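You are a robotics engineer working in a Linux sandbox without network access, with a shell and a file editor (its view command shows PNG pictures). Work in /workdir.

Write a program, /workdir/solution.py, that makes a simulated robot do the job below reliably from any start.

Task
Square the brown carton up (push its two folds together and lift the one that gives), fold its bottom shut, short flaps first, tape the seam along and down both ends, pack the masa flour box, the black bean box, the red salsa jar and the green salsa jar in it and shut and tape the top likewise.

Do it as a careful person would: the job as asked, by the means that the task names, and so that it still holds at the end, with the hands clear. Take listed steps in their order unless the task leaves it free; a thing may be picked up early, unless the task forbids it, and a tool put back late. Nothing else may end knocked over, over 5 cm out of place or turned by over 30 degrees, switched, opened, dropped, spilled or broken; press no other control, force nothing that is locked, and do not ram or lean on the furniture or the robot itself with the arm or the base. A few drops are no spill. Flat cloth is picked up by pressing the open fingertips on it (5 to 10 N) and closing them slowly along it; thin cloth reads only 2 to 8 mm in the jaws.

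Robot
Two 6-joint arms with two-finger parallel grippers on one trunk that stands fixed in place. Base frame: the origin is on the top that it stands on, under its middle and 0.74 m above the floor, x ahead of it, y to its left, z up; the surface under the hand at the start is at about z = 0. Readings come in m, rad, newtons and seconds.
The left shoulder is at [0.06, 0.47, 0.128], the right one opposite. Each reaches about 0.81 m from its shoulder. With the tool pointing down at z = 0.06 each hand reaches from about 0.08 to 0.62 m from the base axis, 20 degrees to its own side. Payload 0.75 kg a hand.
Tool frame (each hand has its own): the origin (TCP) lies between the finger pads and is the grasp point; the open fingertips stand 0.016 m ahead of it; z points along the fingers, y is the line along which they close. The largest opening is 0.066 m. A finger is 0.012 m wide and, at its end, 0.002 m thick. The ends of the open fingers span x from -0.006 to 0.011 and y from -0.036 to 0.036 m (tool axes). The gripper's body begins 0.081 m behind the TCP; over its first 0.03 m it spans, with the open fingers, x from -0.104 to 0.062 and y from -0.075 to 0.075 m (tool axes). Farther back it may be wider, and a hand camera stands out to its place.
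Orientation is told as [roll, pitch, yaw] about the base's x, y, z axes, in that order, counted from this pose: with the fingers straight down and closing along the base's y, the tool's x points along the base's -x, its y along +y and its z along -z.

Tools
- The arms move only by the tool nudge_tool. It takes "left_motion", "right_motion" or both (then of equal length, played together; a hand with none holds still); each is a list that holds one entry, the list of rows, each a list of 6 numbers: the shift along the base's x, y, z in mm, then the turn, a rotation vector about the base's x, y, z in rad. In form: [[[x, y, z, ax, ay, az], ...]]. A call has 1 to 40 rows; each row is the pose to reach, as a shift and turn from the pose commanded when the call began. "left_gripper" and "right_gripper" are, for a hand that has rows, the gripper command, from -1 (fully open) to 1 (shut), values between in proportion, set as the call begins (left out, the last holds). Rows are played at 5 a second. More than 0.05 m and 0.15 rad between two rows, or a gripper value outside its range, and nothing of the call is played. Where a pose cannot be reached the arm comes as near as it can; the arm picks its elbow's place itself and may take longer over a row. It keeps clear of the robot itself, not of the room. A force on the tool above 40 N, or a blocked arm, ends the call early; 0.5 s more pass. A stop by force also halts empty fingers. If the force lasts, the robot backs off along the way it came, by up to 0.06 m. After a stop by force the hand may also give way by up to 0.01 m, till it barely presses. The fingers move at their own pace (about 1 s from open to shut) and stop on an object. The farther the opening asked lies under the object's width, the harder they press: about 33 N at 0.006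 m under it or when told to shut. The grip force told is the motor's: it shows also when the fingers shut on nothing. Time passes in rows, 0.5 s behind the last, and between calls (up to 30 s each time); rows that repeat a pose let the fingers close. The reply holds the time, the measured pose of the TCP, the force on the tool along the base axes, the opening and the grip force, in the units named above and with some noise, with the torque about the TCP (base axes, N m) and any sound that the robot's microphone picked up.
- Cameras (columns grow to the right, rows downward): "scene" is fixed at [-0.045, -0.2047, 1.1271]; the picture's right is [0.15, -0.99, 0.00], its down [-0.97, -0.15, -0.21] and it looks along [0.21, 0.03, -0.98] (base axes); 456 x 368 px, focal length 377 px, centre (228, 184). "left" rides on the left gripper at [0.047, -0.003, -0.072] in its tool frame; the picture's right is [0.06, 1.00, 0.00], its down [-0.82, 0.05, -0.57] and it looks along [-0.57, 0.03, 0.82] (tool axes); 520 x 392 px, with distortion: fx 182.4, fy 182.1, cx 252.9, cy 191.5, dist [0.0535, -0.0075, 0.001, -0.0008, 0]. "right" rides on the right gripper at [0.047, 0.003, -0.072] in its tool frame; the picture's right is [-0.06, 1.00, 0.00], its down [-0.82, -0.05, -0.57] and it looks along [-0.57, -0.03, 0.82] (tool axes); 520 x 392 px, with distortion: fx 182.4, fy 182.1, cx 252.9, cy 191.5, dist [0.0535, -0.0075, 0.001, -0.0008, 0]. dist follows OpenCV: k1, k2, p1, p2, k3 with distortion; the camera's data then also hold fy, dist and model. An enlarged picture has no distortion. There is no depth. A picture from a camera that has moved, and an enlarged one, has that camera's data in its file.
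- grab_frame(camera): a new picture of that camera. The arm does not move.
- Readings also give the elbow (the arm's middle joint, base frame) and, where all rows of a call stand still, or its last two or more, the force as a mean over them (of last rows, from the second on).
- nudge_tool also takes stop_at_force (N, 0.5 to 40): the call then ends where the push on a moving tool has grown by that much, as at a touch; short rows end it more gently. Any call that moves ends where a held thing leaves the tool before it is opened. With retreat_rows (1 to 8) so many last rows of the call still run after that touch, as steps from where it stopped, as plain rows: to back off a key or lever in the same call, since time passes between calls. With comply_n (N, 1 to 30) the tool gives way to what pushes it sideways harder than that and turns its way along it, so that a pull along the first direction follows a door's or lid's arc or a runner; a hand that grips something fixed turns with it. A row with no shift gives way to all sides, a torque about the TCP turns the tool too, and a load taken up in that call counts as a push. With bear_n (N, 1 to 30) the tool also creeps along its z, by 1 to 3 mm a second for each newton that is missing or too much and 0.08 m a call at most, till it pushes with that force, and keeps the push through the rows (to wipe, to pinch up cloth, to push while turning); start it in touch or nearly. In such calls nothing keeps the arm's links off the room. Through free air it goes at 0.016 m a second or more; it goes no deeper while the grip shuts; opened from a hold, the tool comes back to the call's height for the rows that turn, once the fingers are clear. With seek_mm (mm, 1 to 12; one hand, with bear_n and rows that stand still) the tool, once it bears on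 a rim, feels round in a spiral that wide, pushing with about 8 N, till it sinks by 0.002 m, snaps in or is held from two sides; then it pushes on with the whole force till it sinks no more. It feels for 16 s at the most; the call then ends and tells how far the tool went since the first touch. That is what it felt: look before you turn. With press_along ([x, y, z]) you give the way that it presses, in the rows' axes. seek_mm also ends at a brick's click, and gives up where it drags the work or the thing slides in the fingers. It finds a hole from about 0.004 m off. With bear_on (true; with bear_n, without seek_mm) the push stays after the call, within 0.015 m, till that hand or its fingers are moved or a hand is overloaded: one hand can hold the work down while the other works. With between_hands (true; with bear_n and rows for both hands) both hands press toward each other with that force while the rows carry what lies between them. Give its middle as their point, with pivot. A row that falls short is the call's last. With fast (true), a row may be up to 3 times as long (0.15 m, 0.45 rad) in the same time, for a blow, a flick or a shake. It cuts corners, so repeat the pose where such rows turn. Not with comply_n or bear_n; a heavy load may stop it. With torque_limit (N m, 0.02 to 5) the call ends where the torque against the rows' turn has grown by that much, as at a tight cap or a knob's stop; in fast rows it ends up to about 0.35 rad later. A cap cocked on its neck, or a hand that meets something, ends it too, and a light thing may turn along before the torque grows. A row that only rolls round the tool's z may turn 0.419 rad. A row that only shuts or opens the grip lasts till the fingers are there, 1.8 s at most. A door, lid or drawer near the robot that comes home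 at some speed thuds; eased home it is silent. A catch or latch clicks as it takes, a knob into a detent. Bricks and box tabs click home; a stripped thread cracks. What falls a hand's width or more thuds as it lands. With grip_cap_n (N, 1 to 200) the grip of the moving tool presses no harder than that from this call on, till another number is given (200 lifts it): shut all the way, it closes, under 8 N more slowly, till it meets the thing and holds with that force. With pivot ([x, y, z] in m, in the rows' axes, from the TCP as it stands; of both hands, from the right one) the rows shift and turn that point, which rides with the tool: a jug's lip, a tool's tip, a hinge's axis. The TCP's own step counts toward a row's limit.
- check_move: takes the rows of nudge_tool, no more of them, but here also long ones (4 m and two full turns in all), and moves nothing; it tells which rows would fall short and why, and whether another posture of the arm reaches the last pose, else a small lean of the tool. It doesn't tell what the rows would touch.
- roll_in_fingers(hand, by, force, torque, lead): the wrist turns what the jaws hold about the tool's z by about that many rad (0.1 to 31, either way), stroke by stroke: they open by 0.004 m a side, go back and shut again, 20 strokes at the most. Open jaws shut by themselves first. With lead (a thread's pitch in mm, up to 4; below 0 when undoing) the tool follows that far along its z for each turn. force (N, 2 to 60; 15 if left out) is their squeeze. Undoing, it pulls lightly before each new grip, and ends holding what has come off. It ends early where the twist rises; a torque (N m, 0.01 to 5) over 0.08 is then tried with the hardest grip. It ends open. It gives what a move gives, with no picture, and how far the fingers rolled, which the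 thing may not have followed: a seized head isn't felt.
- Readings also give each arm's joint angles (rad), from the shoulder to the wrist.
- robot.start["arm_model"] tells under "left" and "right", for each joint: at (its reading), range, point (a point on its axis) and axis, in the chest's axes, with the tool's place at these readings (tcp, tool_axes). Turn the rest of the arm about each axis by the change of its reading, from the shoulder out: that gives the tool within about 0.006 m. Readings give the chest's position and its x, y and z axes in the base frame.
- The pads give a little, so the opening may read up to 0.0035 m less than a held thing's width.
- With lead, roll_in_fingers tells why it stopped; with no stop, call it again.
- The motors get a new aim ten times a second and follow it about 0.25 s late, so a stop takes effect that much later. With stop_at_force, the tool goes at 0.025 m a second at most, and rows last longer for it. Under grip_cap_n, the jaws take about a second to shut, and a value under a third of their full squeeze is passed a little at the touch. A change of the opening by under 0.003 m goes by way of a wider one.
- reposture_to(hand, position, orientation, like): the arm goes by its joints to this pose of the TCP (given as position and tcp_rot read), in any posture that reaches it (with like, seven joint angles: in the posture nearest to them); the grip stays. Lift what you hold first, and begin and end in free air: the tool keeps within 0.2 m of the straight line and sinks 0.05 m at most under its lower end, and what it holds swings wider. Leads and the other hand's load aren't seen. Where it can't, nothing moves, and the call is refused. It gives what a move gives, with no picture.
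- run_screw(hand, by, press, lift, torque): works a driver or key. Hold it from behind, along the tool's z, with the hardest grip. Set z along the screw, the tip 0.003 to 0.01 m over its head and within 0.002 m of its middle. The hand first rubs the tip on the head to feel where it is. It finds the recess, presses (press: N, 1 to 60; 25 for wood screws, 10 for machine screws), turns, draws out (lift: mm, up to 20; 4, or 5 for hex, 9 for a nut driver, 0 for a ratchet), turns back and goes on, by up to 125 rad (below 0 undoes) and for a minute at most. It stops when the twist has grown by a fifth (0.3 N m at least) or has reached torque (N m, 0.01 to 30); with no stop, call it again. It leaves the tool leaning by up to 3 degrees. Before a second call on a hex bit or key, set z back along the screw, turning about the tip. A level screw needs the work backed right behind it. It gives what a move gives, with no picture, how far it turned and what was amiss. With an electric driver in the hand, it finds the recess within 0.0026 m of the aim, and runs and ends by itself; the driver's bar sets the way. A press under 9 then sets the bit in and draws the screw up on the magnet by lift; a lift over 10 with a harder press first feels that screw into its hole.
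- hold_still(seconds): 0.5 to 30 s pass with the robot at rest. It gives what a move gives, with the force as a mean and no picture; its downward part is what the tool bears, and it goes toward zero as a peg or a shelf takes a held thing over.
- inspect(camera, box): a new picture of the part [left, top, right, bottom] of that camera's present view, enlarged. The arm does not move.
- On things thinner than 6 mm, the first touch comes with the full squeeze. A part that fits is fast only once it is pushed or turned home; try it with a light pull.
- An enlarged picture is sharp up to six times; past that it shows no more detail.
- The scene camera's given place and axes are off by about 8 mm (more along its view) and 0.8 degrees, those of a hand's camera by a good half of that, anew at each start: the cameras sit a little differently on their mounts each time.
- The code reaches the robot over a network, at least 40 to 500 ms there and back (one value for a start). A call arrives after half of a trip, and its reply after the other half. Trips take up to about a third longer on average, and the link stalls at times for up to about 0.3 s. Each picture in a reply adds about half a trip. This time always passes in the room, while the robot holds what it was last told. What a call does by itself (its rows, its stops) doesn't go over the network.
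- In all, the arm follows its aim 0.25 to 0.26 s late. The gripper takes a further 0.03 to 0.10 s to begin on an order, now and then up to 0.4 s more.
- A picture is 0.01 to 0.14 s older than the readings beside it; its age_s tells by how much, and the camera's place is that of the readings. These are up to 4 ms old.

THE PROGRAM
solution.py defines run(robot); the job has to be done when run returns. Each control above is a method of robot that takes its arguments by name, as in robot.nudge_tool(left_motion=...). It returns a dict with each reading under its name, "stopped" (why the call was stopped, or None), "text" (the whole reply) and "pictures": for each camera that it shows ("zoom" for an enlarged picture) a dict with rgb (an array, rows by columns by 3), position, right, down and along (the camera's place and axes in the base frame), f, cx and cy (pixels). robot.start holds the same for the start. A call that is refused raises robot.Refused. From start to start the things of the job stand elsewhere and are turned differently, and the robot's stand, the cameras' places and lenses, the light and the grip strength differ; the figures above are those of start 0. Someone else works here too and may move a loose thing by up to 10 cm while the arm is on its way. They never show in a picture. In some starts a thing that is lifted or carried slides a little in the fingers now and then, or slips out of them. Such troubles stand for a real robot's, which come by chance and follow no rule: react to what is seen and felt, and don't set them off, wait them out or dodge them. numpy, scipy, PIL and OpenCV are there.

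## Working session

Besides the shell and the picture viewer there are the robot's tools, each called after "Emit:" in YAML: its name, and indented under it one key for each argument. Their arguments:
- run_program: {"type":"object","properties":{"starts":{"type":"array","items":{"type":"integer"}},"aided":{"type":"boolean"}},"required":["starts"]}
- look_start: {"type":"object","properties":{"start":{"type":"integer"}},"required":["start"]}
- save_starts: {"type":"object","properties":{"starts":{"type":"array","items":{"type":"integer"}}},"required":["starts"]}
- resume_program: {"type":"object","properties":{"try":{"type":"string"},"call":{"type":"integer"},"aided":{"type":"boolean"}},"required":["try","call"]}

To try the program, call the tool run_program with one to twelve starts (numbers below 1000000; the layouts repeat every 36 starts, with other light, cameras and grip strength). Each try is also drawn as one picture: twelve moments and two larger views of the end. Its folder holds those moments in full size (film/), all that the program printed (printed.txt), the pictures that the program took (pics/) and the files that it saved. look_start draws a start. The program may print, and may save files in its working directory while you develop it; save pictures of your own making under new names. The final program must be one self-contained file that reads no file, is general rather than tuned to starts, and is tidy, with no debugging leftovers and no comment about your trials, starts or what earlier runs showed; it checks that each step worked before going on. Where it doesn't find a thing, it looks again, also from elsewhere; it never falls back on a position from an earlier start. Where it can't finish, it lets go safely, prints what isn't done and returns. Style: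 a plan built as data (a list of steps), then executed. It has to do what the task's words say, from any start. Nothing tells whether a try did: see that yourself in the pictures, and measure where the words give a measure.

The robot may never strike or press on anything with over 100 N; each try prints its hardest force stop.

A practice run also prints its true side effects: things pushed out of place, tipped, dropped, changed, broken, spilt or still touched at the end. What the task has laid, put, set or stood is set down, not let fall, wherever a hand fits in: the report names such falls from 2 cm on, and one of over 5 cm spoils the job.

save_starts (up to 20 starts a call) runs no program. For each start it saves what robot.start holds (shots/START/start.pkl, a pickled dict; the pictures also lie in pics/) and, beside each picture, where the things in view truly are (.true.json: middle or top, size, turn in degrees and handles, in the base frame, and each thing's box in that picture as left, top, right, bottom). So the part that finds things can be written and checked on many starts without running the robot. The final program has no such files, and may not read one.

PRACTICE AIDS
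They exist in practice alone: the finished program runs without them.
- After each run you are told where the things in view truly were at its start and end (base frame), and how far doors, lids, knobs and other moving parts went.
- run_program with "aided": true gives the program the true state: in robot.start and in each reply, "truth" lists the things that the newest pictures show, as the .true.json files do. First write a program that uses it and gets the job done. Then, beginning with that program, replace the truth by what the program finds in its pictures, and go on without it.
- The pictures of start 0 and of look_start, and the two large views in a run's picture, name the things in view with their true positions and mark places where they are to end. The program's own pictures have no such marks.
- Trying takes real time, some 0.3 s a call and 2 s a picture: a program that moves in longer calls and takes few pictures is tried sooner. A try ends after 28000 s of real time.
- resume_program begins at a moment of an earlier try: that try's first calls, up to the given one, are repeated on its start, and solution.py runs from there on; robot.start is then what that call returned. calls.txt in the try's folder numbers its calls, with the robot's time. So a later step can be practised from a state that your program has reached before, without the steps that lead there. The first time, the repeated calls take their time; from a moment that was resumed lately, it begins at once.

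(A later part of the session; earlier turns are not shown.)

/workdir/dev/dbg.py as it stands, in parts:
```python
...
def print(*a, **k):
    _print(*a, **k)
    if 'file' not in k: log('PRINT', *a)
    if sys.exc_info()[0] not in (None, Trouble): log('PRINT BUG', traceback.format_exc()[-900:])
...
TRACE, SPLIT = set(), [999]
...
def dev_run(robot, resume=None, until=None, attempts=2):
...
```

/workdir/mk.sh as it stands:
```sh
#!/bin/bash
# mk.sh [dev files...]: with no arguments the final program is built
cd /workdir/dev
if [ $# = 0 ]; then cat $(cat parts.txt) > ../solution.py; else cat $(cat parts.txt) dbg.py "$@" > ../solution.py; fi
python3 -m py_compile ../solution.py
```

```bash
cd /workdir && cat lg.sh && cat dev/dbg.py && grep -n "STAGE\|Could\|TROUBLE" runs/082_start4/log.txt | head -60
```

```text
#!/bin/bash
# lg.sh run-glob [grep pattern] : log of a dev run
for d in $(ls -d /workdir/runs/$1*); do echo "== $d"; grep -E "${2:-SEE|STAGE|PRINT|!!|~~}" $d/log.txt | sed -e 's/backW=[0-9]* //; s/leftW=[0-9]* //; s/rightW=[0-9]*//; s/handle (-234, 37, 0)~//; s/centre (-141, 55, 0)~//; s/dev_run\///; s/  */ /g; s/, /,/g' | cut -c1-${3:-200}; done


import sys, pickle, os, time, signal, traceback, glob
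np.set_printoptions(precision=4, suppress=True, linewidth=170)


def watchdog(wall=2400, cpu=900):
    def bark(*a):
        raise SystemExit('watchdog')
    signal.signal(signal.SIGALRM, bark); signal.alarm(wall)
    signal.signal(signal.SIGPROF, bark); signal.setitimer(signal.ITIMER_PROF, cpu)
watchdog()

TRUTH, COUNT, CLOCK = {}, [0], [0.0]
LOGF = open('log.txt', 'w')
def log(*a):
    print('[%d %.0fs]' % (COUNT[0], CLOCK[0]), *a, file=LOGF, flush=True)
_print = print
def print(*a, **k):
    _print(*a, **k)
    if 'file' not in k: log('PRINT', *a)
    if sys.exc_info()[0] not in (None, Trouble): log('PRINT BUG', traceback.format_exc()[-900:])
def mm(v): return np.round(np.asarray(v) * 1000, 1).tolist()

_call = Rig.call
def _logged(self, name, **args):
    COUNT[0] += 1
    r = _call(self, name, **args)
    CLOCK[0] = r.get('clock', CLOCK[0])
    for t in r.get('truth') or []:
        TRUTH[t['name'].replace('brown carton ', '')] = dict(t, n=COUNT[0])
    odd = [l for l in r.get('text', '').split('\n') if not l.startswith(('left_', 'right_', 'chest', 'clock')) and 'joints allow' not in l and 'stops so far' not in l]
    if name in ('nudge_tool', 'reposture_to'):
        who = [a for a in self.arms.values() if a.side + '_motion' in args or args.get('hand') == a.side]
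        site = [f.name for f in traceback.extract_stack()[:-1] if f.name not in ('_logged', '_checked', 'play', 'wrapped', 'perform', 'run', '<module>')][-3:]
        log('   ', '/'.join(site), *['%s %s err %s F %s gap %.1f' % (a.side[0].upper(), np.round(a.T[:3, 3], 3).tolist(), mm(a.T[:3, 3] - a.aimed[:3, 3]), a.force.tolist(), a.gap * 1000) for a in who], *(['!!', odd] if odd and name == 'nudge_tool' else []))
    return r
Rig.call = _logged

def flatten(o):
    if isinstance(o, Arm): return ('@arm', o.side)
    if type(o).__module__ == Rig.__module__ and hasattr(o, '__dict__') and not callable(o):
        return ('@obj', type(o).__name__, {k: flatten(v) for k, v in o.__dict__.items()})
    if isinstance(o, dict): return {k: flatten(v) for k, v in o.items()}
    if isinstance(o, list): return [flatten(v) for v in o]
    return o

def inflate(o, rig):
    if isinstance(o, tuple) and o and isinstance(o[0], str):
        if o[0] == '@arm': return rig.arms[o[1]]
        if o[0] == '@obj':
            x = globals()[o[1]].__new__(globals()[o[1]]); x.__dict__.update(inflate(o[2], rig)); return x
    if isinstance(o, dict): return {k: inflate(v, rig) for k, v in o.items()}
    if isinstance(o, list): return [inflate(v, rig) for v in o]
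    return o

def save(rig, stage):
    d = dict(arms={s: a.__dict__ for s, a in rig.arms.items()}, n=COUNT[0], truth=TRUTH, stage=stage,
             rig=flatten({k: v for k, v in rig.__dict__.items() if k not in ('robot', 'arms', 'left', 'right')}))
    pickle.dump(d, open('ck%d.pkl' % COUNT[0], 'wb'))

def restore(robot, run, n):
    d = pickle.load(open(glob.glob('/workdir/runs/%s*/ck%d.pkl' % (run, n))[0], 'rb'))
    rig = Job.__new__(Job); rig.robot = robot; rig.arms = {}
    for s in SIDES:
        rig.arms[s] = Arm.__new__(Arm); rig.arms[s].__dict__.update(d['arms'][s])
    rig.left, rig.right = rig.arms['left'], rig.arms['right']
    rig.__dict__.update(inflate(d['rig'], rig)); COUNT[0] = d['n']
    TRUTH.update(d['truth'])
    for o, ks in [(rig, 'gun_seen felt gun_dropped')] + [(a, 'holds took') for a in rig.arms.values()]:
        for k in ks.split(): o.__dict__.setdefault(k, None)
    if rig.gun_home is None: rig.gun_home = rig.places.get('gun')
    return rig, d['stage']

_play = Rig.play
def _checked(self, joints, gaps=None):
    for a, js in joints.items():
        sp = self.space(a)
        o = self.other(a)
        worst = np.full(len(sp.names) + 1, 9.0)
        for i, q in enumerate(js):
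            if o in joints: sp.other = balls(o.side, joints[o][min(i, len(joints[o]) - 1)], o.load)
            g = sp.gaps(q)
            if os.environ.get('WHO') and g[(sp.names + ['arm']).index(os.environ['WHO'])] < -0.008 if os.environ.get('WHO') in sp.names + ['arm'] else False:
                p, r = balls(a.side, q, a.load); k = os.environ['WHO']
                if k == 'arm':
                    d = np.linalg.norm(p[:, None] - sp.other[0], axis=2) - r[:, None] - sp.other[1]; _print(a.side, i, np.unravel_index(d.argmin(), d.shape), mm(d.min()))
                else:
                    T, size = self.boxes[k]; d = abs(at(inv(T), p)) - size[:3]; d = np.linalg.norm(d.clip(0), axis=1) + d.max(1).clip(None, 0) - r - size[3]; _print(a.side, i, d.argmin(), mm(d.min()), mm(p[d.argmin()]), mm(at(inv(T), p[d.argmin()])))
            worst = np.minimum(worst, g)
        bad = {n: round(w * 1000) for n, w in zip(sp.names + ['arm'], worst) if w < (0.004 if n != 'table' else -0.004) and n != 'carton'}
        jump = np.abs(np.diff([a.goal] + list(js), axis=0)).max()
        if jump > 0.45: bad['JUMP'] = round(jump, 2)
        names = [f.name for f in traceback.extract_stack()]
        if {'pick', 'carry'} & set(names): bad = {n: w for n, w in bad.items() if w > -10 and n != 'table' and w < 0}
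        if 'square_up' in names: bad.pop('table', 0)
        if {'raise_gun', 'put_gun_back'} & set(names): bad = {n: w for n, w in bad.items() if n not in ('gun', 'handle', 'table')}
        if bad.get('arm', -99) > -10: del bad['arm']
        if bad: log('   ~~', '/'.join([f.name for f in traceback.extract_stack()[:-1] if f.name not in ('wrapped', 'perform', 'run', '<module>')][-3:]), a.side, bad)
    names = {f.name for f in traceback.extract_stack()}
    if not TRACE & names or 'travel' in names:
        return _play(self, joints, gaps)
    n, heard = max(len(j) for j in joints.values()), ''
    for i in range(0, n, SPLIT[0]):
        try:
            _play(self, {a: list(j[i:i + SPLIT[0]]) or [j[-1]] for a, j in joints.items()}, gaps)
        finally:
            heard += self.heard; self.look('scene', corners(vec(0.23, 0, 0.1), 0.2))
            log('TRACE', np.round(carton_truth() * (1000, 1000, 1000, 1), 1).tolist() if 'left wall' in TRUTH else '', angles())
    self.heard = heard
TRACE, SPLIT = set(), [999]
Rig.play = _checked

def fresh(k): return TRUTH.get(k, {}).get('n', -99) > COUNT[0] - 4
def angles():
    return ' '.join('%s=%.0f' % (k.replace(' flap', '').replace(' bottom', 'B').replace(' top', 'T').replace(' wall', 'W'), t['now']) for k, t in sorted(TRUTH.items()) if 'now' in t and fresh(k) and abs(t['now']) > 1.5)
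def gun_truth():
    g = TRUTH['red tape gun']; c = np.array(g['centre']); R = rz(np.radians(g['yaw']))
    return pose(vec(c[0], c[1], 0.03) + R @ vec(0.141, -0.055, 0), R)
def carton_truth():
    g = lambda k: np.array(TRUTH[k]['centre'])
    u = g('left wall') - g('right wall')
    return vec(*((g('left wall') + g('right wall')) / 2), np.degrees(wrap(2 * bearing(u)) / 2))

_match = Sight.match
MATCH = []
def _m(self, pieces):
    v = _match(self, pieces); MATCH.append(round(float(v), 2)); return v
Sight.match = _m

def spy(name, say):
    inner = getattr(Job, name)
    def wrapped(job, *a, **k):
        del MATCH[:]; t0 = time.process_time(); out = 'raised'
        try:
            out = inner(job, *a, **k)
            return out
        finally:
            try: text = say(job, *a)
            except Exception as e: text = '(%s)' % type(e).__name__
            log('SEE', name, out, MATCH, 'cpu %.1f' % (time.process_time() - t0), text)
    setattr(Job, name, wrapped)
def good_text(job, names):
    out = []
    for n in names:
        x = ground(job.places[n]); t = TRUTH.get(n)
        out.append('%s %s' % (n[:5], np.round(x, 3).tolist()) + (' err %s %.1f' % (mm(x[:2] - t['centre'][:2]), 0 if n in JARS else np.degrees(wrap(2 * (x[2] - rad(t['yaw']))) / 2)) if t else ''))
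    return '; '.join(out)
def gun_text(job, *a):
    G = job.places['gun']; s = str(np.round(ground(G), 3).tolist())
    if 'red tape gun' in TRUTH:
        E = inv(gun_truth()) @ G; s += ' err at grip %s %.1f' % (mm(at(E, GUN_GRIP[:3, 3]) - GUN_GRIP[:3, 3]), np.degrees(bearing(E[:, 0])))
    return s
def carton_text(job, *a):
    x = ground(job.carton); s = '%s %.1f flaps %s' % (mm(x[:2]), np.degrees(x[2]), [round(v) for v in job.flaps.values()])
    if 'left wall' in TRUTH: s += ' TRUE %s %s' % (np.round(carton_truth() * (1000, 1000, 1000, 1), 1).tolist(), angles())
    return s
def blank_text(job, *a):
    s = str(np.round(job.blank, 3).tolist())
    if 'back wall' in TRUTH:
        w = TRUTH['back wall']; ax = -np.array(w['axis']); s += ' TRUE %s' % np.round(vec(*(np.array(w['centre']) + 0.075 * np.cross(Z, ax))[:2], bearing(ax)), 3).tolist()
    return s
def grip_text(job, *a):
    H = job.gun_grip; s = 'grip %s alpha %.1f' % (mm(H[:3, 3]), np.degrees(np.arctan2(-H[2, 2], H[0, 2]))) + ' twist %.1f' % np.degrees(job.gun_seen[3])
    if fresh('red tape gun'):
        g = TRUTH['red tape gun']; T = inv(job.right.T @ inv(H))
        s += ' TRUE handle (-234, 37, 0)~%s centre (-141, 55, 0)~%s' % (mm(at(T, g['handles'][0])), mm(at(T, g['centre'])))
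    return s
spy('find_goods', lambda job, *a: good_text(job, [n for n in GOODS if n in job.places]))
spy('see_good', lambda job, arm, n: good_text(job, [n]))
spy('see_packed', lambda job, n, foot: n + (' true off %s tilt %s' % (mm(TRUTH[n]['centre'] - foot - GOODS[n][1][2] / 2 * Z), TRUTH[n].get('tilt')) if n in TRUTH else ''))
spy('find_gun', gun_text); spy('see_gun', gun_text); spy('see_gun_grip', grip_text)
spy('find_blank', blank_text); spy('still_there', blank_text)
spy('find_tube', lambda job, *a: '%s %s' % (np.round(job.tube, 3), angles()))
spy('see_carton', carton_text)
_dab = dab
def dab(job, p, normal, lean):
    n = COUNT[0]; r = _dab(job, p, normal, lean); log('DAB', 'top' if normal[2] else 'wall', r, COUNT[0] - n, mm(job.felt)); return r
for _, steps in PLAN:
    for i, st in enumerate(steps):
        if st[0].__name__ == 'see_carton': steps[i] = (Job.see_carton,)

_perform = perform
def dev_run(robot, resume=None, until=None, attempts=2):
    global ATTEMPTS
    ATTEMPTS = attempts
    for t in robot.start.get('truth') or []:
        TRUTH[t['name'].replace('brown carton ', '')] = t
    job, first = restore(robot, *resume) if resume else (Job(robot), 0)
    for i, stage in list(enumerate(PLAN))[first:until]:
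        what = stage.what
        save(job, i); log('STAGE', i, what, 'cpu %.0f' % time.process_time(), 'squeeze', job.right.squeeze)
        if not _perform(job, stage):
            print('Not done:', what, COUNT[0]); return job
    save(job, i + 1); log('END'); _print('ok', COUNT[0], CLOCK[0])
    return job
1:[0 0s] STAGE 0 calibrate the arms and cameras cpu 0 squeeze 0.0
26:[40 58s] STAGE 1 find the things cpu 14 squeeze 0.1
36:[49 78s] STAGE 2 clear the table cpu 16 squeeze 0.1
95:[107 171s] STAGE 3 square the carton up cpu 18 squeeze 0.0
137:[157 259s] STAGE 4 stand the carton on its top cpu 23 squeeze 0.0
150:[171 291s] STAGE 5 crease the short bottom flaps cpu 24 squeeze 0.0
160:[182 318s] STAGE 6 shut the bottom cpu 26 squeeze 0.1
184:[209 391s] PRINT Could not shut the bottom: the right flap is not shut.
227:[258 497s] STAGE 7 tape the bottom seam and one end cpu 38 squeeze 0.1
301:[317 593s] STAGE 8 put the tape gun back cpu 41 squeeze 28.7
309:[324 607s] STAGE 9 tape the other end of the bottom cpu 41 squeeze 0.2
376:[392 750s] STAGE 10 put the tape gun back cpu 51 squeeze 28.7
384:[399 764s] STAGE 11 turn the carton over cpu 51 squeeze 0.1
399:[415 802s] STAGE 12 open the top cpu 54 squeeze 0.1
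425:[444 861s] STAGE 13 pack the masa flour box cpu 57 squeeze 0.1
445:[463 891s] STAGE 14 pack the black bean box cpu 58 squeeze 0.0
462:[479 916s] STAGE 15 pack the red salsa jar cpu 59 squeeze 0.0
480:[496 943s] STAGE 16 pack the green salsa jar cpu 59 squeeze 0.1
497:[512 968s] STAGE 17 shut the top cpu 60 squeeze 0.0
509:[525 1001s] PRINT Could not shut the top: the right flap is not shut.
545:[565 1090s] STAGE 18 tape the top seam and one end cpu 70 squeeze 0.0
618:[623 1186s] STAGE 19 put the tape gun back cpu 73 squeeze 29.0
626:[630 1199s] STAGE 20 tape the other end of the top cpu 73 squeeze 0.0
696:[701 1337s] STAGE 21 put the tape gun back cpu 82 squeeze 28.8
704:[708 1351s] STAGE 22 take the hands clear cpu 82 squeeze 0.0
```

```bash
cd /workdir && sed -n '150,212p;497,525p' runs/082_start4/log.txt | cut -c1-260; ls runs/082_start4/pics | awk -F_ '$1>=180 && $1<=230' | head -40
```

```text
[171 291s] STAGE 5 crease the short bottom flaps cpu 24 squeeze 0.0
[172 294s]     carton_views/watch/travel R [0.338, -0.204, 0.213] err [0.8, -0.2, 0.2] F [1.7, -1.4, -5.0] gap 66.1
[173 295s]     watch/travel/anchor R [0.312, -0.245, 0.255] err [-0.7, 0.9, 0.3] F [-1.4, 0.2, -4.0] gap 66.1
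[174 299s]     carton_views/watch/travel R [0.177, -0.146, 0.321] err [0.1, -0.6, 0.0] F [-1.4, -4.5, -5.0] gap 66.1
[175 305s]     carton_views/watch/travel L [0.172, 0.174, 0.321] err [0.7, 0.3, 1.4] F [1.3, -0.2, -3.7] gap 65.6
[178 305s] SEE see_carton None [0.98] cpu 1.6 [227.5, 15.7] 80.1 flaps [1, 0, 2, 0] TRUE [236.0, 14.0, 127.0, 79.2] backW=90 leftW=90 rightW=90
[179 309s]     crease_short_flaps/travel_both/travel R [0.197, -0.155, 0.228] err [-0.9, -0.3, 0.9] F [2.3, 5.3, 2.8] gap 66.1
[180 312s]     crease_short_flaps/travel_both/travel L [0.256, 0.187, 0.226] err [-0.9, 0.9, -0.4] F [0.6, -1.1, 3.4] gap 65.6
[181 315s]     dev_run/crease_short_flaps/move_both L [0.242, 0.077, 0.188] err [3.7, 0.7, 6.7] F [-1.1, 8.2, 5.4] gap 65.7 R [0.219, -0.045, 0.186] err [2.0, -0.1, 5.5] F [-1.8, -8.8, 1.8] gap 66.1
[182 318s]     dev_run/crease_short_flaps/move_both L [0.255, 0.169, 0.218] err [1.2, 0.3, -0.3] F [0.9, -2.4, 3.1] gap 65.6 R [0.2, -0.136, 0.219] err [-0.4, 0.9, 1.0] F [1.7, 6.9, 1.3] gap 66.1
[182 318s] STAGE 6 shut the bottom cpu 26 squeeze 0.1
[183 321s]     carton_views/watch/travel R [0.176, -0.145, 0.321] err [-0.2, 0.4, -0.3] F [-0.2, -5.7, -5.5] gap 66.1
[184 325s]     carton_views/watch/travel L [0.171, 0.176, 0.322] err [0.2, 1.3, 1.8] F [2.0, -0.5, -5.1] gap 65.6
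[187 325s] SEE see_carton None [0.98] cpu 1.5 [228.2, 13.9] 79.5 flaps [51, 51, 2, -1] TRUE [237.5, 12.5, 127.0, 78.4] backW=90 frontT=2 leftB=49 leftW=90 rightB=50 rightW=90
[188 329s]     turn_by_walls/travel_both/travel R [0.229, -0.114, 0.338] err [0.2, -0.7, 1.5] F [2.5, 4.9, 2.5] gap 66.1
[189 331s]     travel_both/travel/anchor R [0.128, -0.083, 0.349] err [-0.3, -0.5, 2.3] F [0.7, 5.5, 2.2] gap 66.1
[190 337s]     turn_by_walls/travel_both/travel R [0.204, -0.137, 0.131] err [-0.2, 0.1, 0.2] F [-3.9, -1.5, 3.7] gap 66.1
[191 342s]     turn_by_walls/travel_both/travel L [0.259, 0.165, 0.131] err [-0.4, 1.2, -0.1] F [1.4, -0.6, 3.3] gap 65.6
[192 344s]     bring_to_spot/turn_by_walls/move_both L [0.256, 0.137, 0.132] err [8.4, 6.7, 0.4] F [-2.7, 15.4, 3.6] gap 65.6 R [0.21, -0.11, 0.132] err [2.0, -5.1, -1.1] F [-6.7, -19.6, 7.6] gap 65.7
[193 348s]     bring_to_spot/turn_by_walls/move_both L [0.346, 0.069, 0.142] err [23.1, 13.1, 0.1] F [0.1, 7.9, 0.9] gap 65.6 R [0.12, -0.041, 0.141] err [-15.6, 1.6, -2.3] F [-3.9, -9.5, 3.1] gap 65.9
[194 350s]     bring_to_spot/turn_by_walls/move_both L [0.365, 0.075, 0.131] err [0.5, 1.0, -0.2] F [-7.7, 4.1, 3.2] gap 65.7 R [0.098, -0.048, 0.131] err [1.1, -0.1, 0.3] F [0.5, 5.5, -4.6] gap 65.9
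[195 353s]     carton_views/watch/travel R [0.027, -0.124, 0.501] err [-0.6, -0.8, 0.1] F [-0.6, 0.1, -4.9] gap 65.9
[196 355s]     watch/travel/anchor R [0.056, -0.131, 0.512] err [1.2, -0.6, 0.3] F [-0.7, -0.4, -5.0] gap 65.9
[197 358s]     carton_views/watch/travel R [0.176, -0.146, 0.322] err [-0.5, 0.3, 0.5] F [-1.6, 0.9, 2.1] gap 65.9
[198 364s]     carton_views/watch/travel L [0.172, 0.175, 0.322] err [0.4, 0.7, 1.5] F [2.6, -4.4, 3.5] gap 65.7
[201 364s] SEE see_carton None [0.98] cpu 1.8 [232.8, 9.6] 21.6 flaps [50, 51, 0, -1] TRUE [240.0, 9.5, 127.0, 19.4] backW=89 leftB=49 leftW=91 rightB=50 rightW=91
[202 368s]     fold_short_flaps/travel_both/travel R [0.12, -0.071, 0.289] err [0.7, 0.1, -0.9] F [-1.7, -10.0, -7.3] gap 65.9
[203 370s]     fold_short_flaps/travel_both/travel L [0.282, 0.04, 0.288] err [0.3, -0.3, 0.1] F [-5.2, 9.7, -7.3] gap 65.7
[204 372s]     dev_run/fold_short_flaps/move_both L [0.282, 0.04, 0.249] err [0.3, -0.1, 1.2] F [5.6, -10.7, 4.6] gap 65.7 R [0.123, -0.071, 0.238] err [-0.1, -0.1, 0.5] F [1.2, 11.4, 4.0] gap 65.9
[205 377s]     dev_run/fold_short_flaps/move_both L [0.227, 0.033, 0.181] err [1.5, 1.0, 4.6] F [4.2, -9.5, 5.2] gap 65.8 R [0.148, -0.06, 0.182] err [-0.8, 0.7, 4.1] F [-1.8, 0.9, 8.1] gap 65.9
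[206 379s]     dev_run/fold_short_flaps/move R [0.107, -0.077, 0.25] err [0.2, 0.2, 0.4] F [0.9, -1.7, -4.5] gap 66.1
[207 380s]     dev_run/fold_short_flaps/move L [0.227, 0.032, 0.171] err [0.8, 0.2, 10.7] F [-0.5, 1.7, 8.2] gap 65.7
[208 387s]     dev_run/fold_long_flaps/travel R [0.295, -0.119, 0.238] err [0.1, -0.4, 0.8] F [6.3, 4.9, 0.0] gap 66.1
[209 391s]     dev_run/fold_long_flaps/move R [0.275, -0.029, 0.208] err [20.1, -3.2, 35.7] F [4.4, -8.3, 23.5] gap 66.0
[209 391s] PRINT Could not shut the bottom: the right flap is not shut.
[210 392s]     back_off/let_go/anchor R [0.278, -0.031, 0.213] err [2.1, -2.6, 4.7] F [-2.4, -5.6, -1.3] gap 66.1
[211 393s]     let_go/release/grip R [0.278, -0.031, 0.213] err [2.2, -2.4, 5.5] F [-2.0, -4.5, -0.5] gap 66.1
[212 394s]     back_off/let_go/move R [0.287, -0.066, 0.238] err [-0.4, -0.5, -0.3] F [5.8, 5.8, -1.7] gap 66.1
[213 395s]     back_off/let_go/anchor L [0.229, 0.035, 0.165] err [-0.3, -0.1, 0.5] F [2.1, -5.5, 0.4] gap 65.3
[214 397s]     let_go/release/grip L [0.229, 0.035, 0.168] err [0.0, 0.0, 2.7] F [1.9, -8.7, 2.5] gap 65.5
[215 398s]     back_off/let_go/move L [0.23, 0.036, 0.225] err [1.9, 1.0, -0.2] F [-4.5, 10.7, -4.6] gap 65.9
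[216 403s]     back_off/rest/travel R [0.219, -0.412, 0.259] err [-0.2, -0.0, 0.9] F [3.9, 1.3, 4.0] gap 66.1
[217 406s]     back_off/rest/travel L [0.255, 0.35, 0.271] err [1.2, -0.8, 0.8] F [2.6, -3.6, 3.7] gap 65.9
[218 408s]     carton_views/watch/travel L [0.175, 0.168, 0.32] err [-0.0, -0.6, 0.1] F [0.2, 4.0, -3.9] gap 65.9
[219 410s]     carton_views/watch/travel R [0.18, -0.15, 0.321] err [0.9, 0.5, -0.5] F [-2.4, -5.6, -5.4] gap 66.1
[222 410s] SEE see_carton None [0.98] cpu 2.3 [237.1, 42.6] 29.9 flaps [85, 85, 33, -1] TRUE [244.5, 43.5, 127.0, 27.6] backB=29 backW=91 frontT=2 leftB=82 leftW=89 rightB=86 rightW=89
[223 415s]     turn_by_walls/travel_both/travel R [0.103, -0.064, 0.342] err [0.7, -0.2, 0.4] F [0.3, 2.0, 3.5] gap 66.1
[224 416s]     travel_both/travel/anchor R [0.092, -0.055, 0.418] err [0.4, 0.0, -0.4] F [0.0, 1.7, 4.0] gap 66.1
[225 420s]     turn_by_walls/travel_both/travel R [0.112, -0.043, 0.131] err [0.2, 0.4, -0.1] F [1.9, 1.4, 2.7] gap 66.1
[226 426s]     turn_by_walls/travel_both/travel L [0.368, 0.125, 0.131] err [-0.2, 0.5, 0.0] F [1.3, -1.4, 2.0] gap 65.9
[227 428s]     bring_to_spot/turn_by_walls/move_both L [0.344, 0.11, 0.132] err [17.9, 9.9, 2.0] F [15.3, 1.0, -5.0] gap 65.9 R [0.131, -0.028, 0.13] err [-21.3, 3.0, -1.4] F [-9.5, -11.6, 3.3] gap 66.1
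[228 431s]     bring_to_spot/turn_by_walls/move_both L [0.346, 0.072, 0.143] err [24.7, 12.8, 0.5] F [0.6, 8.8, 1.5] gap 65.9 R [0.121, -0.044, 0.141] err [-15.7, 2.4, -1.9] F [-5.5, 3.8, -5.9] gap 66.1
[229 433s]     bring_to_spot/turn_by_walls/move_both L [0.363, 0.079, 0.131] err [-0.0, 0.5, 0.2] F [-8.7, 3.9, 1.8] gap 65.9 R [0.1, -0.053, 0.132] err [0.7, -0.7, 1.1] F [-0.2, 5.6, -3.7] gap 66.1
[230 436s]     carton_views/watch/travel R [0.028, -0.125, 0.5] err [-0.5, -0.9, 0.1] F [-2.9, -0.8, -5.2] gap 66.1
[231 437s]     watch/travel/anchor R [0.056, -0.131, 0.51] err [0.4, -0.5, -0.0] F [-0.7, -0.3, -5.2] gap 66.1
[232 440s]     carton_views/watch/travel R [0.175, -0.146, 0.322] err [-1.2, -0.5, 0.6] F [-1.7, 0.9, 2.4] gap 66.1
[233 446s]     carton_views/watch/travel L [0.171, 0.174, 0.321] err [-1.0, 0.3, 0.6] F [2.2, -3.2, 4.5] gap 65.9
[236 446s] SEE see_carton None [0.98] cpu 2.1 [229.6, 16.4] 22.0 flaps [85, 85, 28, -1] TRUE [236.5, 17.0, 127.0, 20.2] backB=26 backW=91 leftB=82 leftW=89 rightB=85 rightW=89
[237 451s]     dev_run/fold_short_flaps/travel L [0.223, 0.039, 0.29] err [-0.1, -0.4, 0.3] F [-3.6, 12.3, -9.0] gap 65.9
[238 454s]     dev_run/fold_short_flaps/move L [0.222, 0.038, 0.169] err [-1.1, -0.8, 8.8] F [0.0, -1.5, 11.5] gap 66.0
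[239 458s]     dev_run/fold_long_flaps/travel R [0.282, -0.085, 0.245] err [0.2, 0.1, -1.8] F [-1.4, 1.3, 1.7] gap 66.1
[240 462s]     dev_run/fold_long_flaps/move R [0.256, -0.016, 0.191] err [3.3, 3.2, 19.6] F [1.5, 1.7, 12.9] gap 66.1
[241 464s]     dev_run/fold_long_flaps/move L [0.211, 0.067, 0.286] err [-0.9, -0.1, 1.2] F [-0.5, -0.5, -3.9] gap 65.9
[512 968s] STAGE 17 shut the top cpu 60 squeeze 0.0
[513 970s]     carton_views/watch/travel R [0.173, -0.149, 0.315] err [0.3, 0.7, -0.4] F [-1.4, -5.8, -5.6] gap 65.7
[514 972s]     carton_views/watch/travel L [0.169, 0.176, 0.315] err [0.6, -0.2, 1.7] F [2.1, -4.0, 4.3] gap 65.9
[517 972s] SEE see_carton None [0.91] cpu 1.6 [225.7, 15.3] 20.9 flaps [-16, -13, -41, -38] TRUE [233.5, 14.0, 52.0, 19.7] backB=90 backT=-39 backW=90 frontB=90 frontT=-40 leftB=90 leftT=-16 leftW=90 rightB=90 rightT=-15 rightW=90
[518 975s]     fold_short_flaps/travel_both/travel R [0.065, -0.069, 0.201] err [0.4, 0.2, -0.7] F [-0.6, -9.4, -4.1] gap 65.7
[519 978s]     fold_short_flaps/travel_both/travel L [0.326, 0.066, 0.2] err [0.1, 0.7, 0.5] F [-6.6, 7.4, -4.1] gap 65.9
[520 979s]     dev_run/fold_short_flaps/move_both L [0.327, 0.064, 0.16] err [0.6, -0.9, 0.1] F [-0.3, -1.0, 2.9] gap 65.9 R [0.068, -0.068, 0.157] err [-0.7, 0.1, 0.8] F [-1.2, 1.0, 4.6] gap 65.8
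[521 986s]     dev_run/fold_short_flaps/move_both L [0.221, 0.037, 0.105] err [1.4, -0.6, 2.5] F [2.0, -1.0, 5.1] gap 65.9 R [0.138, -0.053, 0.11] err [-2.3, 1.0, 5.3] F [-3.0, 0.0, 11.8] gap 65.3
[522 988s]     dev_run/fold_short_flaps/move R [0.101, -0.07, 0.177] err [1.8, -0.1, 0.4] F [0.3, -0.5, -4.8] gap 65.9
[523 989s]     dev_run/fold_short_flaps/move L [0.221, 0.037, 0.098] err [2.2, -0.6, 11.9] F [-0.6, 2.0, 18.5] gap 66.2
[524 994s]     dev_run/fold_long_flaps/travel R [0.295, -0.139, 0.129] err [-0.2, -0.0, -0.2] F [1.7, 1.6, 3.4] gap 65.9
[525 1001s]     dev_run/fold_long_flaps/move R [0.271, -0.022, 0.136] err [24.2, -0.6, 36.8] F [8.1, -5.8, 21.5] gap 65.6
[525 1001s] PRINT Could not shut the top: the right flap is not shut.
[526 1002s]     back_off/let_go/anchor R [0.272, -0.024, 0.139] err [1.0, -1.5, 3.5] F [-2.1, -4.1, -1.7] gap 66.1
[527 1003s]     let_go/release/grip R [0.274, -0.024, 0.142] err [2.5, -1.3, 6.0] F [2.6, -3.0, -0.4] gap 66.1
[528 1004s]     back_off/let_go/move R [0.282, -0.059, 0.166] err [-0.2, 0.4, 0.0] F [5.6, 5.9, -3.6] gap 66.0
[529 1005s]     back_off/let_go/anchor L [0.222, 0.037, 0.101] err [0.5, -0.0, 3.5] F [1.0, 1.6, -1.6] gap 65.4
[530 1006s]     let_go/release/grip L [0.222, 0.037, 0.102] err [0.8, -0.1, 4.3] F [0.4, 1.0, -0.8] gap 65.4
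[531 1008s]     back_off/let_go/move L [0.222, 0.038, 0.158] err [1.1, 0.3, 0.4] F [0.3, 0.3, -4.2] gap 66.1
[532 1013s]     back_off/rest/travel R [0.22, -0.411, 0.259] err [0.0, 0.3, 1.4] F [2.0, 3.1, 4.1] gap 66.0
[533 1016s]     back_off/rest/travel L [0.254, 0.351, 0.27] err [-0.3, -0.3, 0.3] F [3.3, -4.0, 3.9] gap 66.1
[534 1018s]     carton_views/watch/travel L [0.169, 0.175, 0.313] err [0.0, -1.1, 0.6] F [-0.3, 4.5, -4.2] gap 66.1
[535 1021s]     carton_views/watch/travel R [0.173, -0.149, 0.314] err [-0.7, 0.8, -0.4] F [-1.3, -5.0, -4.8] gap 66.0
[538 1021s] SEE see_carton None [0.94] cpu 3.0 [222.3, 23.1] 25.2 flaps [54, 50, 15, -38] TRUE [230.5, 20.5, 52.0, 24.0] backB=90 backT=-39 backW=90 frontB=90 frontT=14 leftB=90 leftT=80 leftW=90 rightB=90 rightT=78 rightW=90
[539 1026s]     fold_short_flaps/travel_both/travel R [0.113, -0.065, 0.217] err [-0.6, -0.1, 0.4] F [-1.8, -9.2, -4.3] gap 66.0
[540 1028s]     fold_short_flaps/travel_both/travel L [0.268, 0.056, 0.214] err [-0.5, -0.4, 0.3] F [-4.4, 7.2, -2.8] gap 66.1
[541 1030s]     dev_run/fold_short_flaps/move_both L [0.269, 0.056, 0.174] err [-0.2, -0.9, -0.5] F [-0.2, -0.8, 2.4] gap 66.1 R [0.118, -0.064, 0.164] err [-0.5, 0.6, 0.0] F [-0.1, 2.3, 2.9] gap 66.0
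[542 1036s]     dev_run/fold_short_flaps/move_both L [0.214, 0.045, 0.104] err [-0.0, -0.5, 1.1] F [1.1, 0.0, 5.1] gap 66.1 R [0.141, -0.051, 0.109] err [-1.9, 1.1, 4.5] F [-1.9, 0.4, 9.5] gap 65.3
[543 1037s]     dev_run/fold_short_flaps/move R [0.103, -0.072, 0.177] err [0.6, -0.2, 0.6] F [0.8, -0.6, -4.6] gap 66.0
180_zoom.json
180_zoom.png
181_zoom.json
181_zoom.png
183_zoom.json
183_zoom.png
191_zoom.json
191_zoom.png
192_zoom.json
192_zoom.png
193_zoom.json
193_zoom.png
209_zoom.json
209_zoom.png
210_zoom.json
210_zoom.png
211_zoom.json
211_zoom.png
219_zoom.json
219_zoom.png
220_zoom.json
220_zoom.png
221_zoom.json
221_zoom.png
```

```bash
cd /workdir && cat > dev/go.py <<'EOF'


def run(robot):
    TRACE.update({'fold_short_flaps', 'fold_long_flaps'}); SPLIT[0] = 4
    dev_run(robot, resume=('082_start4', 182), until=7, attempts=1)
EOF
./mk.sh go.py; for s in 2 3 4 5 7 8 9 10; do echo "== $s"; grep -E "fold_short_flaps/move L|fold_long_flaps/move R|PRINT|STAGE (6|17)" runs/082_start$s/log.txt | grep -v "gap 66.[0-9] R" | sed 's/dev_run\///' | cut -c1-130 | awk '/fold_long_flaps/{c++; if(c>1) next} /fold_short/{c=0} {print}' | grep -v "tape"; done; grep -n "def finger" -A12 dev/*.py; grep -n "def on_flap" -A10 dev/*.py; grep -n "^FLAP\|^TOP\|^HALF\|^CARTON" dev/*.py
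```

```text
== 2
[193 336s] STAGE 6 shut the bottom cpu 26 squeeze 0.0
[218 400s]     fold_short_flaps/move L [0.227, 0.034, 0.171] err [1.7, 1.0, 11.2] F [2.2, -1.0, 11.8] gap 65.7
[220 410s]     fold_long_flaps/move R [0.278, -0.028, 0.207] err [21.3, -3.9, 34.9] F [8.5, -7.7, 24.1] gap 65.9
[220 410s] PRINT Could not shut the bottom: the right flap is not shut.
[249 475s]     fold_short_flaps/move L [0.222, 0.039, 0.166] err [-0.8, -0.3, 5.5] F [1.1, -2.0, 7.8] gap 65.6
[251 484s]     fold_long_flaps/move R [0.256, -0.016, 0.191] err [3.9, 3.3, 19.7] F [-2.1, -0.1, 13.2] gap 65.9
[524 1009s] STAGE 17 shut the top cpu 61 squeeze 0.1
[554 1083s]     fold_short_flaps/move L [0.226, 0.037, 0.1] err [3.8, -1.8, 13.5] F [0.0, 3.7, 19.5] gap 66.0
[556 1097s]     fold_long_flaps/move R [0.271, -0.023, 0.136] err [22.8, -0.6, 37.3] F [6.6, -5.6, 20.2] gap 66.0
[556 1097s] PRINT Could not shut the top: the right flap is not shut.
[572 1126s]     fold_short_flaps/move L [0.22, 0.046, 0.1] err [1.0, 0.5, 13.1] F [-0.1, 2.5, 19.8] gap 65.9
[574 1136s]     fold_long_flaps/move R [0.253, -0.011, 0.117] err [5.2, 3.4, 18.3] F [2.8, 4.2, 8.2] gap 66.0
== 3
[189 331s] STAGE 6 shut the bottom cpu 26 squeeze 0.2
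[216 396s]     fold_short_flaps/move L [0.224, 0.037, 0.173] err [-0.3, -0.4, 12.8] F [1.8, -1.2, 16.1] gap 65.5
[218 407s]     fold_long_flaps/move R [0.26, -0.018, 0.19] err [4.5, 2.3, 18.4] F [0.6, -0.1, 13.3] gap 65.3
[479 910s] PRINT Could not pack the green salsa jar: the green salsa jar is not between the fingers.
[513 958s] STAGE 17 shut the top cpu 57 squeeze 0.0
[524 980s]     fold_short_flaps/move L [0.228, 0.048, 0.099] err [2.3, 0.2, 12.2] F [0.4, 2.2, 19.4] gap 65.6
[526 992s]     fold_long_flaps/move R [0.255, -0.006, 0.117] err [1.3, 5.3, 17.9] F [3.2, 4.4, 10.0] gap 65.9
== 4
[182 318s] STAGE 6 shut the bottom cpu 26 squeeze 0.1
[207 380s]     fold_short_flaps/move L [0.227, 0.032, 0.171] err [0.8, 0.2, 10.7] F [-0.5, 1.7, 8.2] gap 65.7
[209 391s]     fold_long_flaps/move R [0.275, -0.029, 0.208] err [20.1, -3.2, 35.7] F [4.4, -8.3, 23.5] gap 66.0
[209 391s] PRINT Could not shut the bottom: the right flap is not shut.
[238 454s]     fold_short_flaps/move L [0.222, 0.038, 0.169] err [-1.1, -0.8, 8.8] F [0.0, -1.5, 11.5] gap 66.0
[240 462s]     fold_long_flaps/move R [0.256, -0.016, 0.191] err [3.3, 3.2, 19.6] F [1.5, 1.7, 12.9] gap 66.1
[512 968s] STAGE 17 shut the top cpu 60 squeeze 0.0
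[523 989s]     fold_short_flaps/move L [0.221, 0.037, 0.098] err [2.2, -0.6, 11.9] F [-0.6, 2.0, 18.5] gap 66.2
[525 1001s]     fold_long_flaps/move R [0.271, -0.022, 0.136] err [24.2, -0.6, 36.8] F [8.1, -5.8, 21.5] gap 65.6
[525 1001s] PRINT Could not shut the top: the right flap is not shut.
[544 1038s]     fold_short_flaps/move L [0.214, 0.044, 0.1] err [-0.5, -0.8, 13.5] F [1.4, 2.8, 20.7] gap 66.0
[546 1049s]     fold_long_flaps/move R [0.252, -0.008, 0.117] err [5.9, 4.3, 18.3] F [2.9, 3.5, 8.9] gap 66.0
== 5
[174 332s] STAGE 6 shut the bottom cpu 24 squeeze 0.1
[199 398s]     fold_short_flaps/move L [0.226, 0.036, 0.171] err [1.8, 1.2, 11.1] F [1.6, -2.5, 10.3] gap 65.8
[201 410s]     fold_long_flaps/move R [0.266, -0.025, 0.212] err [13.1, -0.5, 40.2] F [-1.0, -7.6, 24.6] gap 66.1
[201 410s] PRINT Could not shut the bottom: the right flap is not shut.
[230 478s]     fold_short_flaps/move L [0.222, 0.038, 0.166] err [-0.4, -1.1, 5.7] F [1.1, -2.1, 7.7] gap 65.7
[232 487s]     fold_long_flaps/move R [0.256, -0.016, 0.191] err [3.9, 2.6, 19.8] F [0.1, -0.1, 13.0] gap 66.1
[498 1037s] STAGE 17 shut the top cpu 58 squeeze 0.0
[510 1061s]     fold_short_flaps/move L [0.222, 0.033, 0.101] err [0.9, -2.8, 14.7] F [1.7, 0.8, 19.9] gap 65.7
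[512 1075s]     fold_long_flaps/move R [0.252, -0.021, 0.118] err [4.5, 3.8, 18.7] F [2.6, 2.7, 8.4] gap 65.8
== 7
[255 487s] STAGE 6 shut the bottom cpu 33 squeeze 0.1
[280 554s]     fold_short_flaps/move L [0.226, 0.033, 0.173] err [1.4, -0.1, 13.1] F [1.3, -2.1, 10.1] gap 66.0
[282 566s]     fold_long_flaps/move R [0.261, -0.024, 0.213] err [8.1, 1.7, 41.0] F [0.8, -5.5, 27.0] gap 66.2
[282 566s] PRINT Could not shut the bottom: the right flap is not shut.
[308 638s]     fold_short_flaps/move L [0.221, 0.039, 0.165] err [0.1, -0.8, 5.0] F [1.6, -1.6, 7.3] gap 65.7
[310 647s]     fold_long_flaps/move R [0.254, -0.014, 0.192] err [2.9, 4.0, 20.5] F [0.2, 0.0, 14.0] gap 66.2
[580 1209s] STAGE 17 shut the top cpu 70 squeeze 0.1
[609 1286s]     fold_short_flaps/move L [0.226, 0.033, 0.099] err [1.4, -1.3, 12.7] F [0.5, 2.6, 17.6] gap 65.7
[611 1301s]     fold_long_flaps/move R [0.252, -0.022, 0.118] err [2.3, 4.1, 19.0] F [3.8, 4.4, 8.6] gap 66.1
== 8
[93 152s] PRINT Could not clear the table: a move ended early (stopped in row 7 (right hand): the held thing left the tool; the co
[224 386s] STAGE 6 shut the bottom cpu 33 squeeze 0.1
[249 449s]     fold_short_flaps/move L [0.226, 0.032, 0.181] err [1.8, -1.6, 20.6] F [3.3, -3.8, 24.6] gap 65.4
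[251 460s]     fold_long_flaps/move R [0.259, -0.022, 0.193] err [5.3, 2.7, 21.4] F [3.7, 2.6, 13.3] gap 65.9
[480 906s] PRINT Could not pack the black bean box: a move ended early (stopped in row 5 (left hand): the held thing left the tool
[537 990s] PRINT Could not pack the green salsa jar: a move ended early (stopped in row 5 (left hand): the held thing left the too
[573 1039s] STAGE 17 shut the top cpu 64 squeeze 0.0
[584 1060s]     fold_short_flaps/move L [0.232, 0.036, 0.1] err [2.1, -0.0, 13.1] F [-0.6, 2.7, 18.9] gap 66.1
[586 1072s]     fold_long_flaps/move R [0.28, -0.025, 0.136] err [23.9, -0.9, 36.9] F [7.4, -4.4, 20.6] gap 65.3
[586 1072s] PRINT Could not shut the top: the right flap is not shut.
[602 1102s]     fold_short_flaps/move L [0.224, 0.042, 0.101] err [-0.8, 0.1, 14.2] F [-0.5, 3.1, 22.3] gap 66.1
[604 1111s]     fold_long_flaps/move R [0.26, -0.013, 0.119] err [5.6, 4.0, 19.5] F [4.6, 3.8, 10.0] gap 66.0
== 9
[217 448s] STAGE 6 shut the bottom cpu 31 squeeze 0.0
[244 522s]     fold_short_flaps/move L [0.227, 0.035, 0.176] err [1.4, 0.7, 15.9] F [1.8, -1.2, 14.1] gap 66.0
[246 534s]     fold_long_flaps/move R [0.256, -0.023, 0.191] err [3.6, 1.9, 19.3] F [2.6, 2.5, 12.6] gap 66.1
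[521 1144s] STAGE 17 shut the top cpu 61 squeeze 0.1
[551 1226s]     fold_short_flaps/move L [0.228, 0.037, 0.101] err [3.5, 2.2, 14.0] F [0.8, 1.1, 19.6] gap 65.6
[553 1241s]     fold_long_flaps/move R [0.256, -0.024, 0.118] err [6.1, 2.6, 18.2] F [3.2, 2.6, 7.9] gap 65.8
== 10
[117 192s] PRINT Could not clear the table: a move ended early (stopped in row 8 (left hand): the held thing left the tool; the co
[310 529s] STAGE 6 shut the bottom cpu 43 squeeze 0.0
[335 592s]     fold_short_flaps/move L [0.225, 0.033, 0.174] err [0.7, 0.2, 14.2] F [2.2, -2.1, 16.0] gap 65.8
[337 603s]     fold_long_flaps/move R [0.259, -0.022, 0.19] err [5.2, 3.1, 18.4] F [1.7, 2.0, 12.7] gap 66.0
[611 1121s] STAGE 17 shut the top cpu 73 squeeze 0.1
[640 1195s]     fold_short_flaps/move L [0.225, 0.038, 0.098] err [1.8, -0.5, 11.7] F [-0.7, 2.1, 18.8] gap 65.8
[642 1207s]     fold_long_flaps/move R [0.252, -0.017, 0.116] err [1.6, 4.7, 17.0] F [3.4, 4.3, 8.7] gap 65.9
dev/steps.py:16:def finger(p, R, d, gap=OPEN):
dev/steps.py-17-    """The tool pose that has the tip of the finger on the side of d at p."""
dev/steps.py-18-    return tips(p - R[:, 1] * np.sign(R[:, 1] @ d) * (gap / 2 + 0.001), R)
dev/steps.py-19-
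dev/steps.py-20-
dev/steps.py-21-def on_wall(p, R, d):
dev/steps.py-22-    """The tool pose whose fingertips touch a wall at p with their leading corners, coming along d."""
dev/steps.py-23-    return tips(p - d * 0.005 * abs(R[:, 0] @ d), R)
dev/steps.py-24-
dev/steps.py-25-
dev/steps.py-26-def clamp(job, middle, axis, half, turns, force=0.0):
dev/steps.py-27-    """Poses of both hands that hold the carton between them along an axis that points to the left."""
dev/steps.py-28-    pair = []
--
dev/xh.py:81:def finger(p, R, d, gap=OPEN):
dev/xh.py-82-    """Hand pose with the tip of the finger on the side of d at p."""
dev/xh.py-83-    return pose(p - R @ vec(0.0035, np.sign(R[:, 1] @ d) * (gap / 2 + 0.001), 0.017), R)
dev/xh.py-84-
dev/xh.py-85-def carton_truth():
dev/xh.py-86-    """Frame at the walls' middle: x from the right wall to the left, z toward the top flaps."""
dev/xh.py-87-    g = lambda k: np.array(TRUTH[k]['centre'])
dev/xh.py-88-    l, r = g('left wall'), g('right wall')
dev/xh.py-89-    u = unit(l - r); h = np.array(TRUTH['left wall']['axis']) * -1.0; h = unit(h - u * (h @ u))
dev/xh.py-90-    return pose((l + r) / 2, np.column_stack([u, np.cross(h, u), h]))
dev/xh.py-91-
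dev/xh.py-92-def clamp_pose(c, d, roll, half, tilt=0.0):
dev/xh.py-93-    """Hand that points along d at the wall `half` before c; roll 0 has the camera below."""
dev/things.py:61:def on_flap(name, angle, radius, out=0.0):
dev/things.py-62-    """A point in the carton's frame, this far along a flap that is folded in by some degrees, and this far outside it."""
dev/things.py-63-    d, half, height, _ = FLAPS[name]
dev/things.py-64-    c, s = np.cos(rad(angle)), np.sin(rad(angle))
dev/things.py-65-    return height * Z - half * d + radius * (c * Z + s * d) + out * (s * Z - c * d)
dev/things.py-66-
dev/things.py-67-
dev/things.py-68-def carton_shape(x, level):
dev/things.py-69-    """The standing carton at (x, y, turn) with its middle at this level; then its shear and its upper flaps' angles."""
dev/things.py-70-    pieces = []
dev/things.py-71-    for (name, (d, half, height, width)), angle in zip(FLAPS.items(), x[4:]):
dev/things.py:13:FLAPS = {'near': (X, 0.105, 0.047, 0.075), 'far': (-X, 0.105, 0.047, 0.075),
```

Emit:
resume_program:
  try: "082_start4"
  call: 182
  aided: true

```text
start 4: the program ran to its end; ended at 448 s after 111 calls; force stops 0; side effects: kit carton back bottom is still touched; kit carton front bottom is still touched; picture: runs/083_start4/film.png
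truly, at the start (base frame, m): masa flour box middle [0.286, -0.074, 0.038], turned 124.0 degrees; brown carton inside top [0.052, -0.245, 0.079], turned -90.0 degrees; black bean box middle [0.337, -0.205, 0.033], turned -3.0 degrees; red salsa jar middle [0.184, 0.087, 0.036], turned 50.0 degrees; green salsa jar middle [0.148, -0.031, 0.036], turned -75.0 degrees; red tape gun middle [0.315, -0.444, 0.029], turned -86.0 degrees; brown carton back top flap middle [0.186, -0.395, 0.011], turned to 0.0 degrees (shut 90.0, open 0.0); carton leaflet middle [0.531, -0.3, 0.133], turned -90.0 degrees; brown carton front top flap middle [0.186, -0.245, 0.002], turned to 0.0 degrees (shut 90.0, open 0.0); brown carton back wall middle [0.097, -0.395, 0.011], turned to 178.0 degrees (shut 90.0, open 0.0); brown carton left top flap middle [0.182, -0.215, 0.008], turned to 0.0 degrees (shut 90.0, open 0.0); brown carton left wall middle [0.097, -0.215, 0.008], turned to 2.0 degrees (shut 90.0, open 0.0); brown carton back bottom flap middle [0.008, -0.395, 0.011], turned to 0.0 degrees (shut 90.0, open 0.0); brown carton front bottom flap middle [0.008, -0.245, 0.002], turned to 0.0 degrees (shut 90.0, open 0.0); brown carton left bottom flap middle [0.012, -0.215, 0.008], turned to 0.0 degrees (shut 90.0, open 0.0)
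truly, at the end (base frame, m): brown carton middle [0.213, 0.084, 0.126], turned -161.0 degrees; masa flour box middle [0.448, 0.444, 0.038], turned 176.0 degrees; brown carton inside top [0.239, 0.011, 0.171], turned -161.0 degrees; black bean box middle [0.431, 0.349, 0.033], turned 162.0 degrees; red salsa jar middle [0.411, 0.637, 0.036], turned 151.0 degrees; green salsa jar middle [0.445, 0.544, 0.036], turned 13.0 degrees; brown carton right bottom flap middle [0.174, -0.011, 0.173], turned to 90.0 degrees (shut 90.0, open 0.0); brown carton back bottom flap middle [0.252, -0.025, 0.177], turned to 90.3 degrees (shut 90.0, open 0.0); brown carton front bottom flap middle [0.226, 0.048, 0.177], turned to 90.3 degrees (shut 90.0, open 0.0); brown carton right wall middle [0.138, -0.024, 0.126], turned to 89.9 degrees (shut 90.0, open 0.0); brown carton back wall middle [0.265, -0.061, 0.126], turned to 90.1 degrees (shut 90.0, open 0.0); brown carton left bottom flap middle [0.304, 0.034, 0.173], turned to 90.0 degrees (shut 90.0, open 0.0); brown carton right top flap middle [0.138, -0.024, 0.041], turned to 0.1 degrees (shut 90.0, open 0.0); brown carton back top flap middle [0.264, -0.06, 0.038], turned to 1.2 degrees (shut 90.0, open 0.0); brown carton front top flap middle [0.214, 0.083, 0.038], turned to 0.8 degrees (shut 90.0, open 0.0); carton leaflet middle [0.531, -0.3, 0.133], turned -90.0 degrees
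truly, parts that move: brown carton back top flap turns from 90 (shut) to 0 (open) degrees: 0 at the start, 0 to 2.8 on the way, 1.2 at the end; brown carton front top flap turns from 90 (shut) to 0 (open) degrees: 0 at the start, -0.9 to 2.3 on the way, 0.8 at the end; brown carton back wall turns from 90 (shut) to 0 (open) degrees: 178 at the start, 45 to 178 on the way, 90.1 at the end; brown carton left top flap turns from 90 (shut) to 0 (open) degrees: 0 at the start, 0 to 0 on the way, 0 at the end; brown carton left wall turns from 90 (shut) to 0 (open) degrees: 2 at the start, 2 to 135 on the way, 89.9 at the end; brown carton back bottom flap turns from 90 (shut) to 0 (open) degrees: 0 at the start, -1 to 90.8 on the way, 90.3 at the end; brown carton front bottom flap turns from 90 (shut) to 0 (open) degrees: 0 at the start, -3.2 to 90.3 on the way, 90.3 at the end; brown carton left bottom flap turns from 90 (shut) to 0 (open) degrees: 0 at the start, 0 to 99.5 on the way, 90 at the end
ok 293 448.0
```

```bash
cd /workdir && cat > solution.py <<'EOF'
import numpy as np
from PIL import Image
def run(robot):
    for i, (name, kw) in enumerate([('inspect', dict(camera='scene', box=[130, 150, 290, 290])), ('grab_frame', dict(camera='left')), ('grab_frame', dict(camera='right'))]):
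        r = getattr(robot, name)(**kw)
        print([(t['name'][13:], round(t['now'])) for t in r.get('truth', []) if 'now' in t])
EOF
sed -n '/^\[20[4-9]/,/^\[235/p' runs/083_start4/log.txt | grep -E "TRACE" | cut -c1-200 | head -40; head -c 600 runs/082_start4/pics/183_zoom.json; sed -n '205,212p' runs/082_start4/calls.txt | cut -c1-200
```

```text
[205 371s] TRACE [238.0, 10.0, 127.0, 19.1] backW=89 leftB=50 leftW=91 rightB=49 rightW=91
[207 372s] TRACE [238.0, 10.0, 127.0, 19.1] backW=89 leftB=50 leftW=91 rightB=49 rightW=91
[209 374s] TRACE [238.0, 10.0, 127.0, 19.1] backW=89 leftB=50 leftW=91 rightB=49 rightW=91
[211 376s] TRACE [238.0, 10.0, 126.5, 19.1] backW=89 leftB=68 leftW=91 rightB=77 rightW=91
[213 377s] TRACE [238.0, 10.5, 126.0, 19.4] backW=89 leftB=90 leftW=91 rightB=102 rightW=91
[215 378s] TRACE [239.0, 10.0, 126.5, 19.1] backT=2 backW=90 leftB=76 leftW=90 rightB=80 rightW=90
[217 380s] TRACE [239.0, 10.5, 126.5, 19.4] backW=90 leftB=62 leftW=90 rightB=71 rightW=90
[219 382s] TRACE [239.0, 10.5, 126.0, 19.4] backW=90 leftB=85 leftW=90 rightB=101 rightW=90
[221 383s] TRACE [239.0, 10.5, 126.0, 19.4] backW=90 leftB=98 leftW=90 rightB=103 rightW=90
[223 384s] TRACE [238.5, 9.5, 126.5, 19.5] backW=90 leftB=98 leftW=90 rightB=97 rightW=90
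[225 385s] TRACE [239.0, 8.5, 126.0, 19.4] backT=2 backW=90 frontB=-3 leftB=98 leftW=90 rightB=98 rightW=90
[228 394s] TRACE [239.0, 8.5, 126.0, 19.4] backT=2 backW=90 frontB=-3 leftB=98 leftW=90 rightB=97 rightW=90
[230 396s] TRACE [238.5, 12.5, 126.0, 19.5] backB=23 backW=90 frontT=2 leftB=98 leftW=90 rightB=97 rightW=90
[232 397s] TRACE [238.5, 12.5, 126.0, 19.5] backB=65 backW=90 frontT=2 leftB=98 leftW=90 rightB=97 rightW=90
[234 399s] TRACE [238.5, 12.0, 126.0, 19.7] backB=91 backW=90 frontT=2 leftB=98 leftW=90 rightB=97 rightW=90
{"position": [0.1811, 0.0245, 0.2459], "right": [0.0586, 0.8176, 0.5728], "down": [0.7784, -0.3967, 0.4865], "along": [0.625, 0.4173, -0.6596], "f": 205.9, "cx": 272.3, "cy": 207.3, "age_s": 0.104}205 377.3 s nudge_tool
206 378.7 s nudge_tool
207 379.9 s nudge_tool
208 387.0 s nudge_tool
209 390.9 s nudge_tool
210 391.7 s reposture_to
211 393.1 s nudge_tool
212 394.5 s nudge_tool
```

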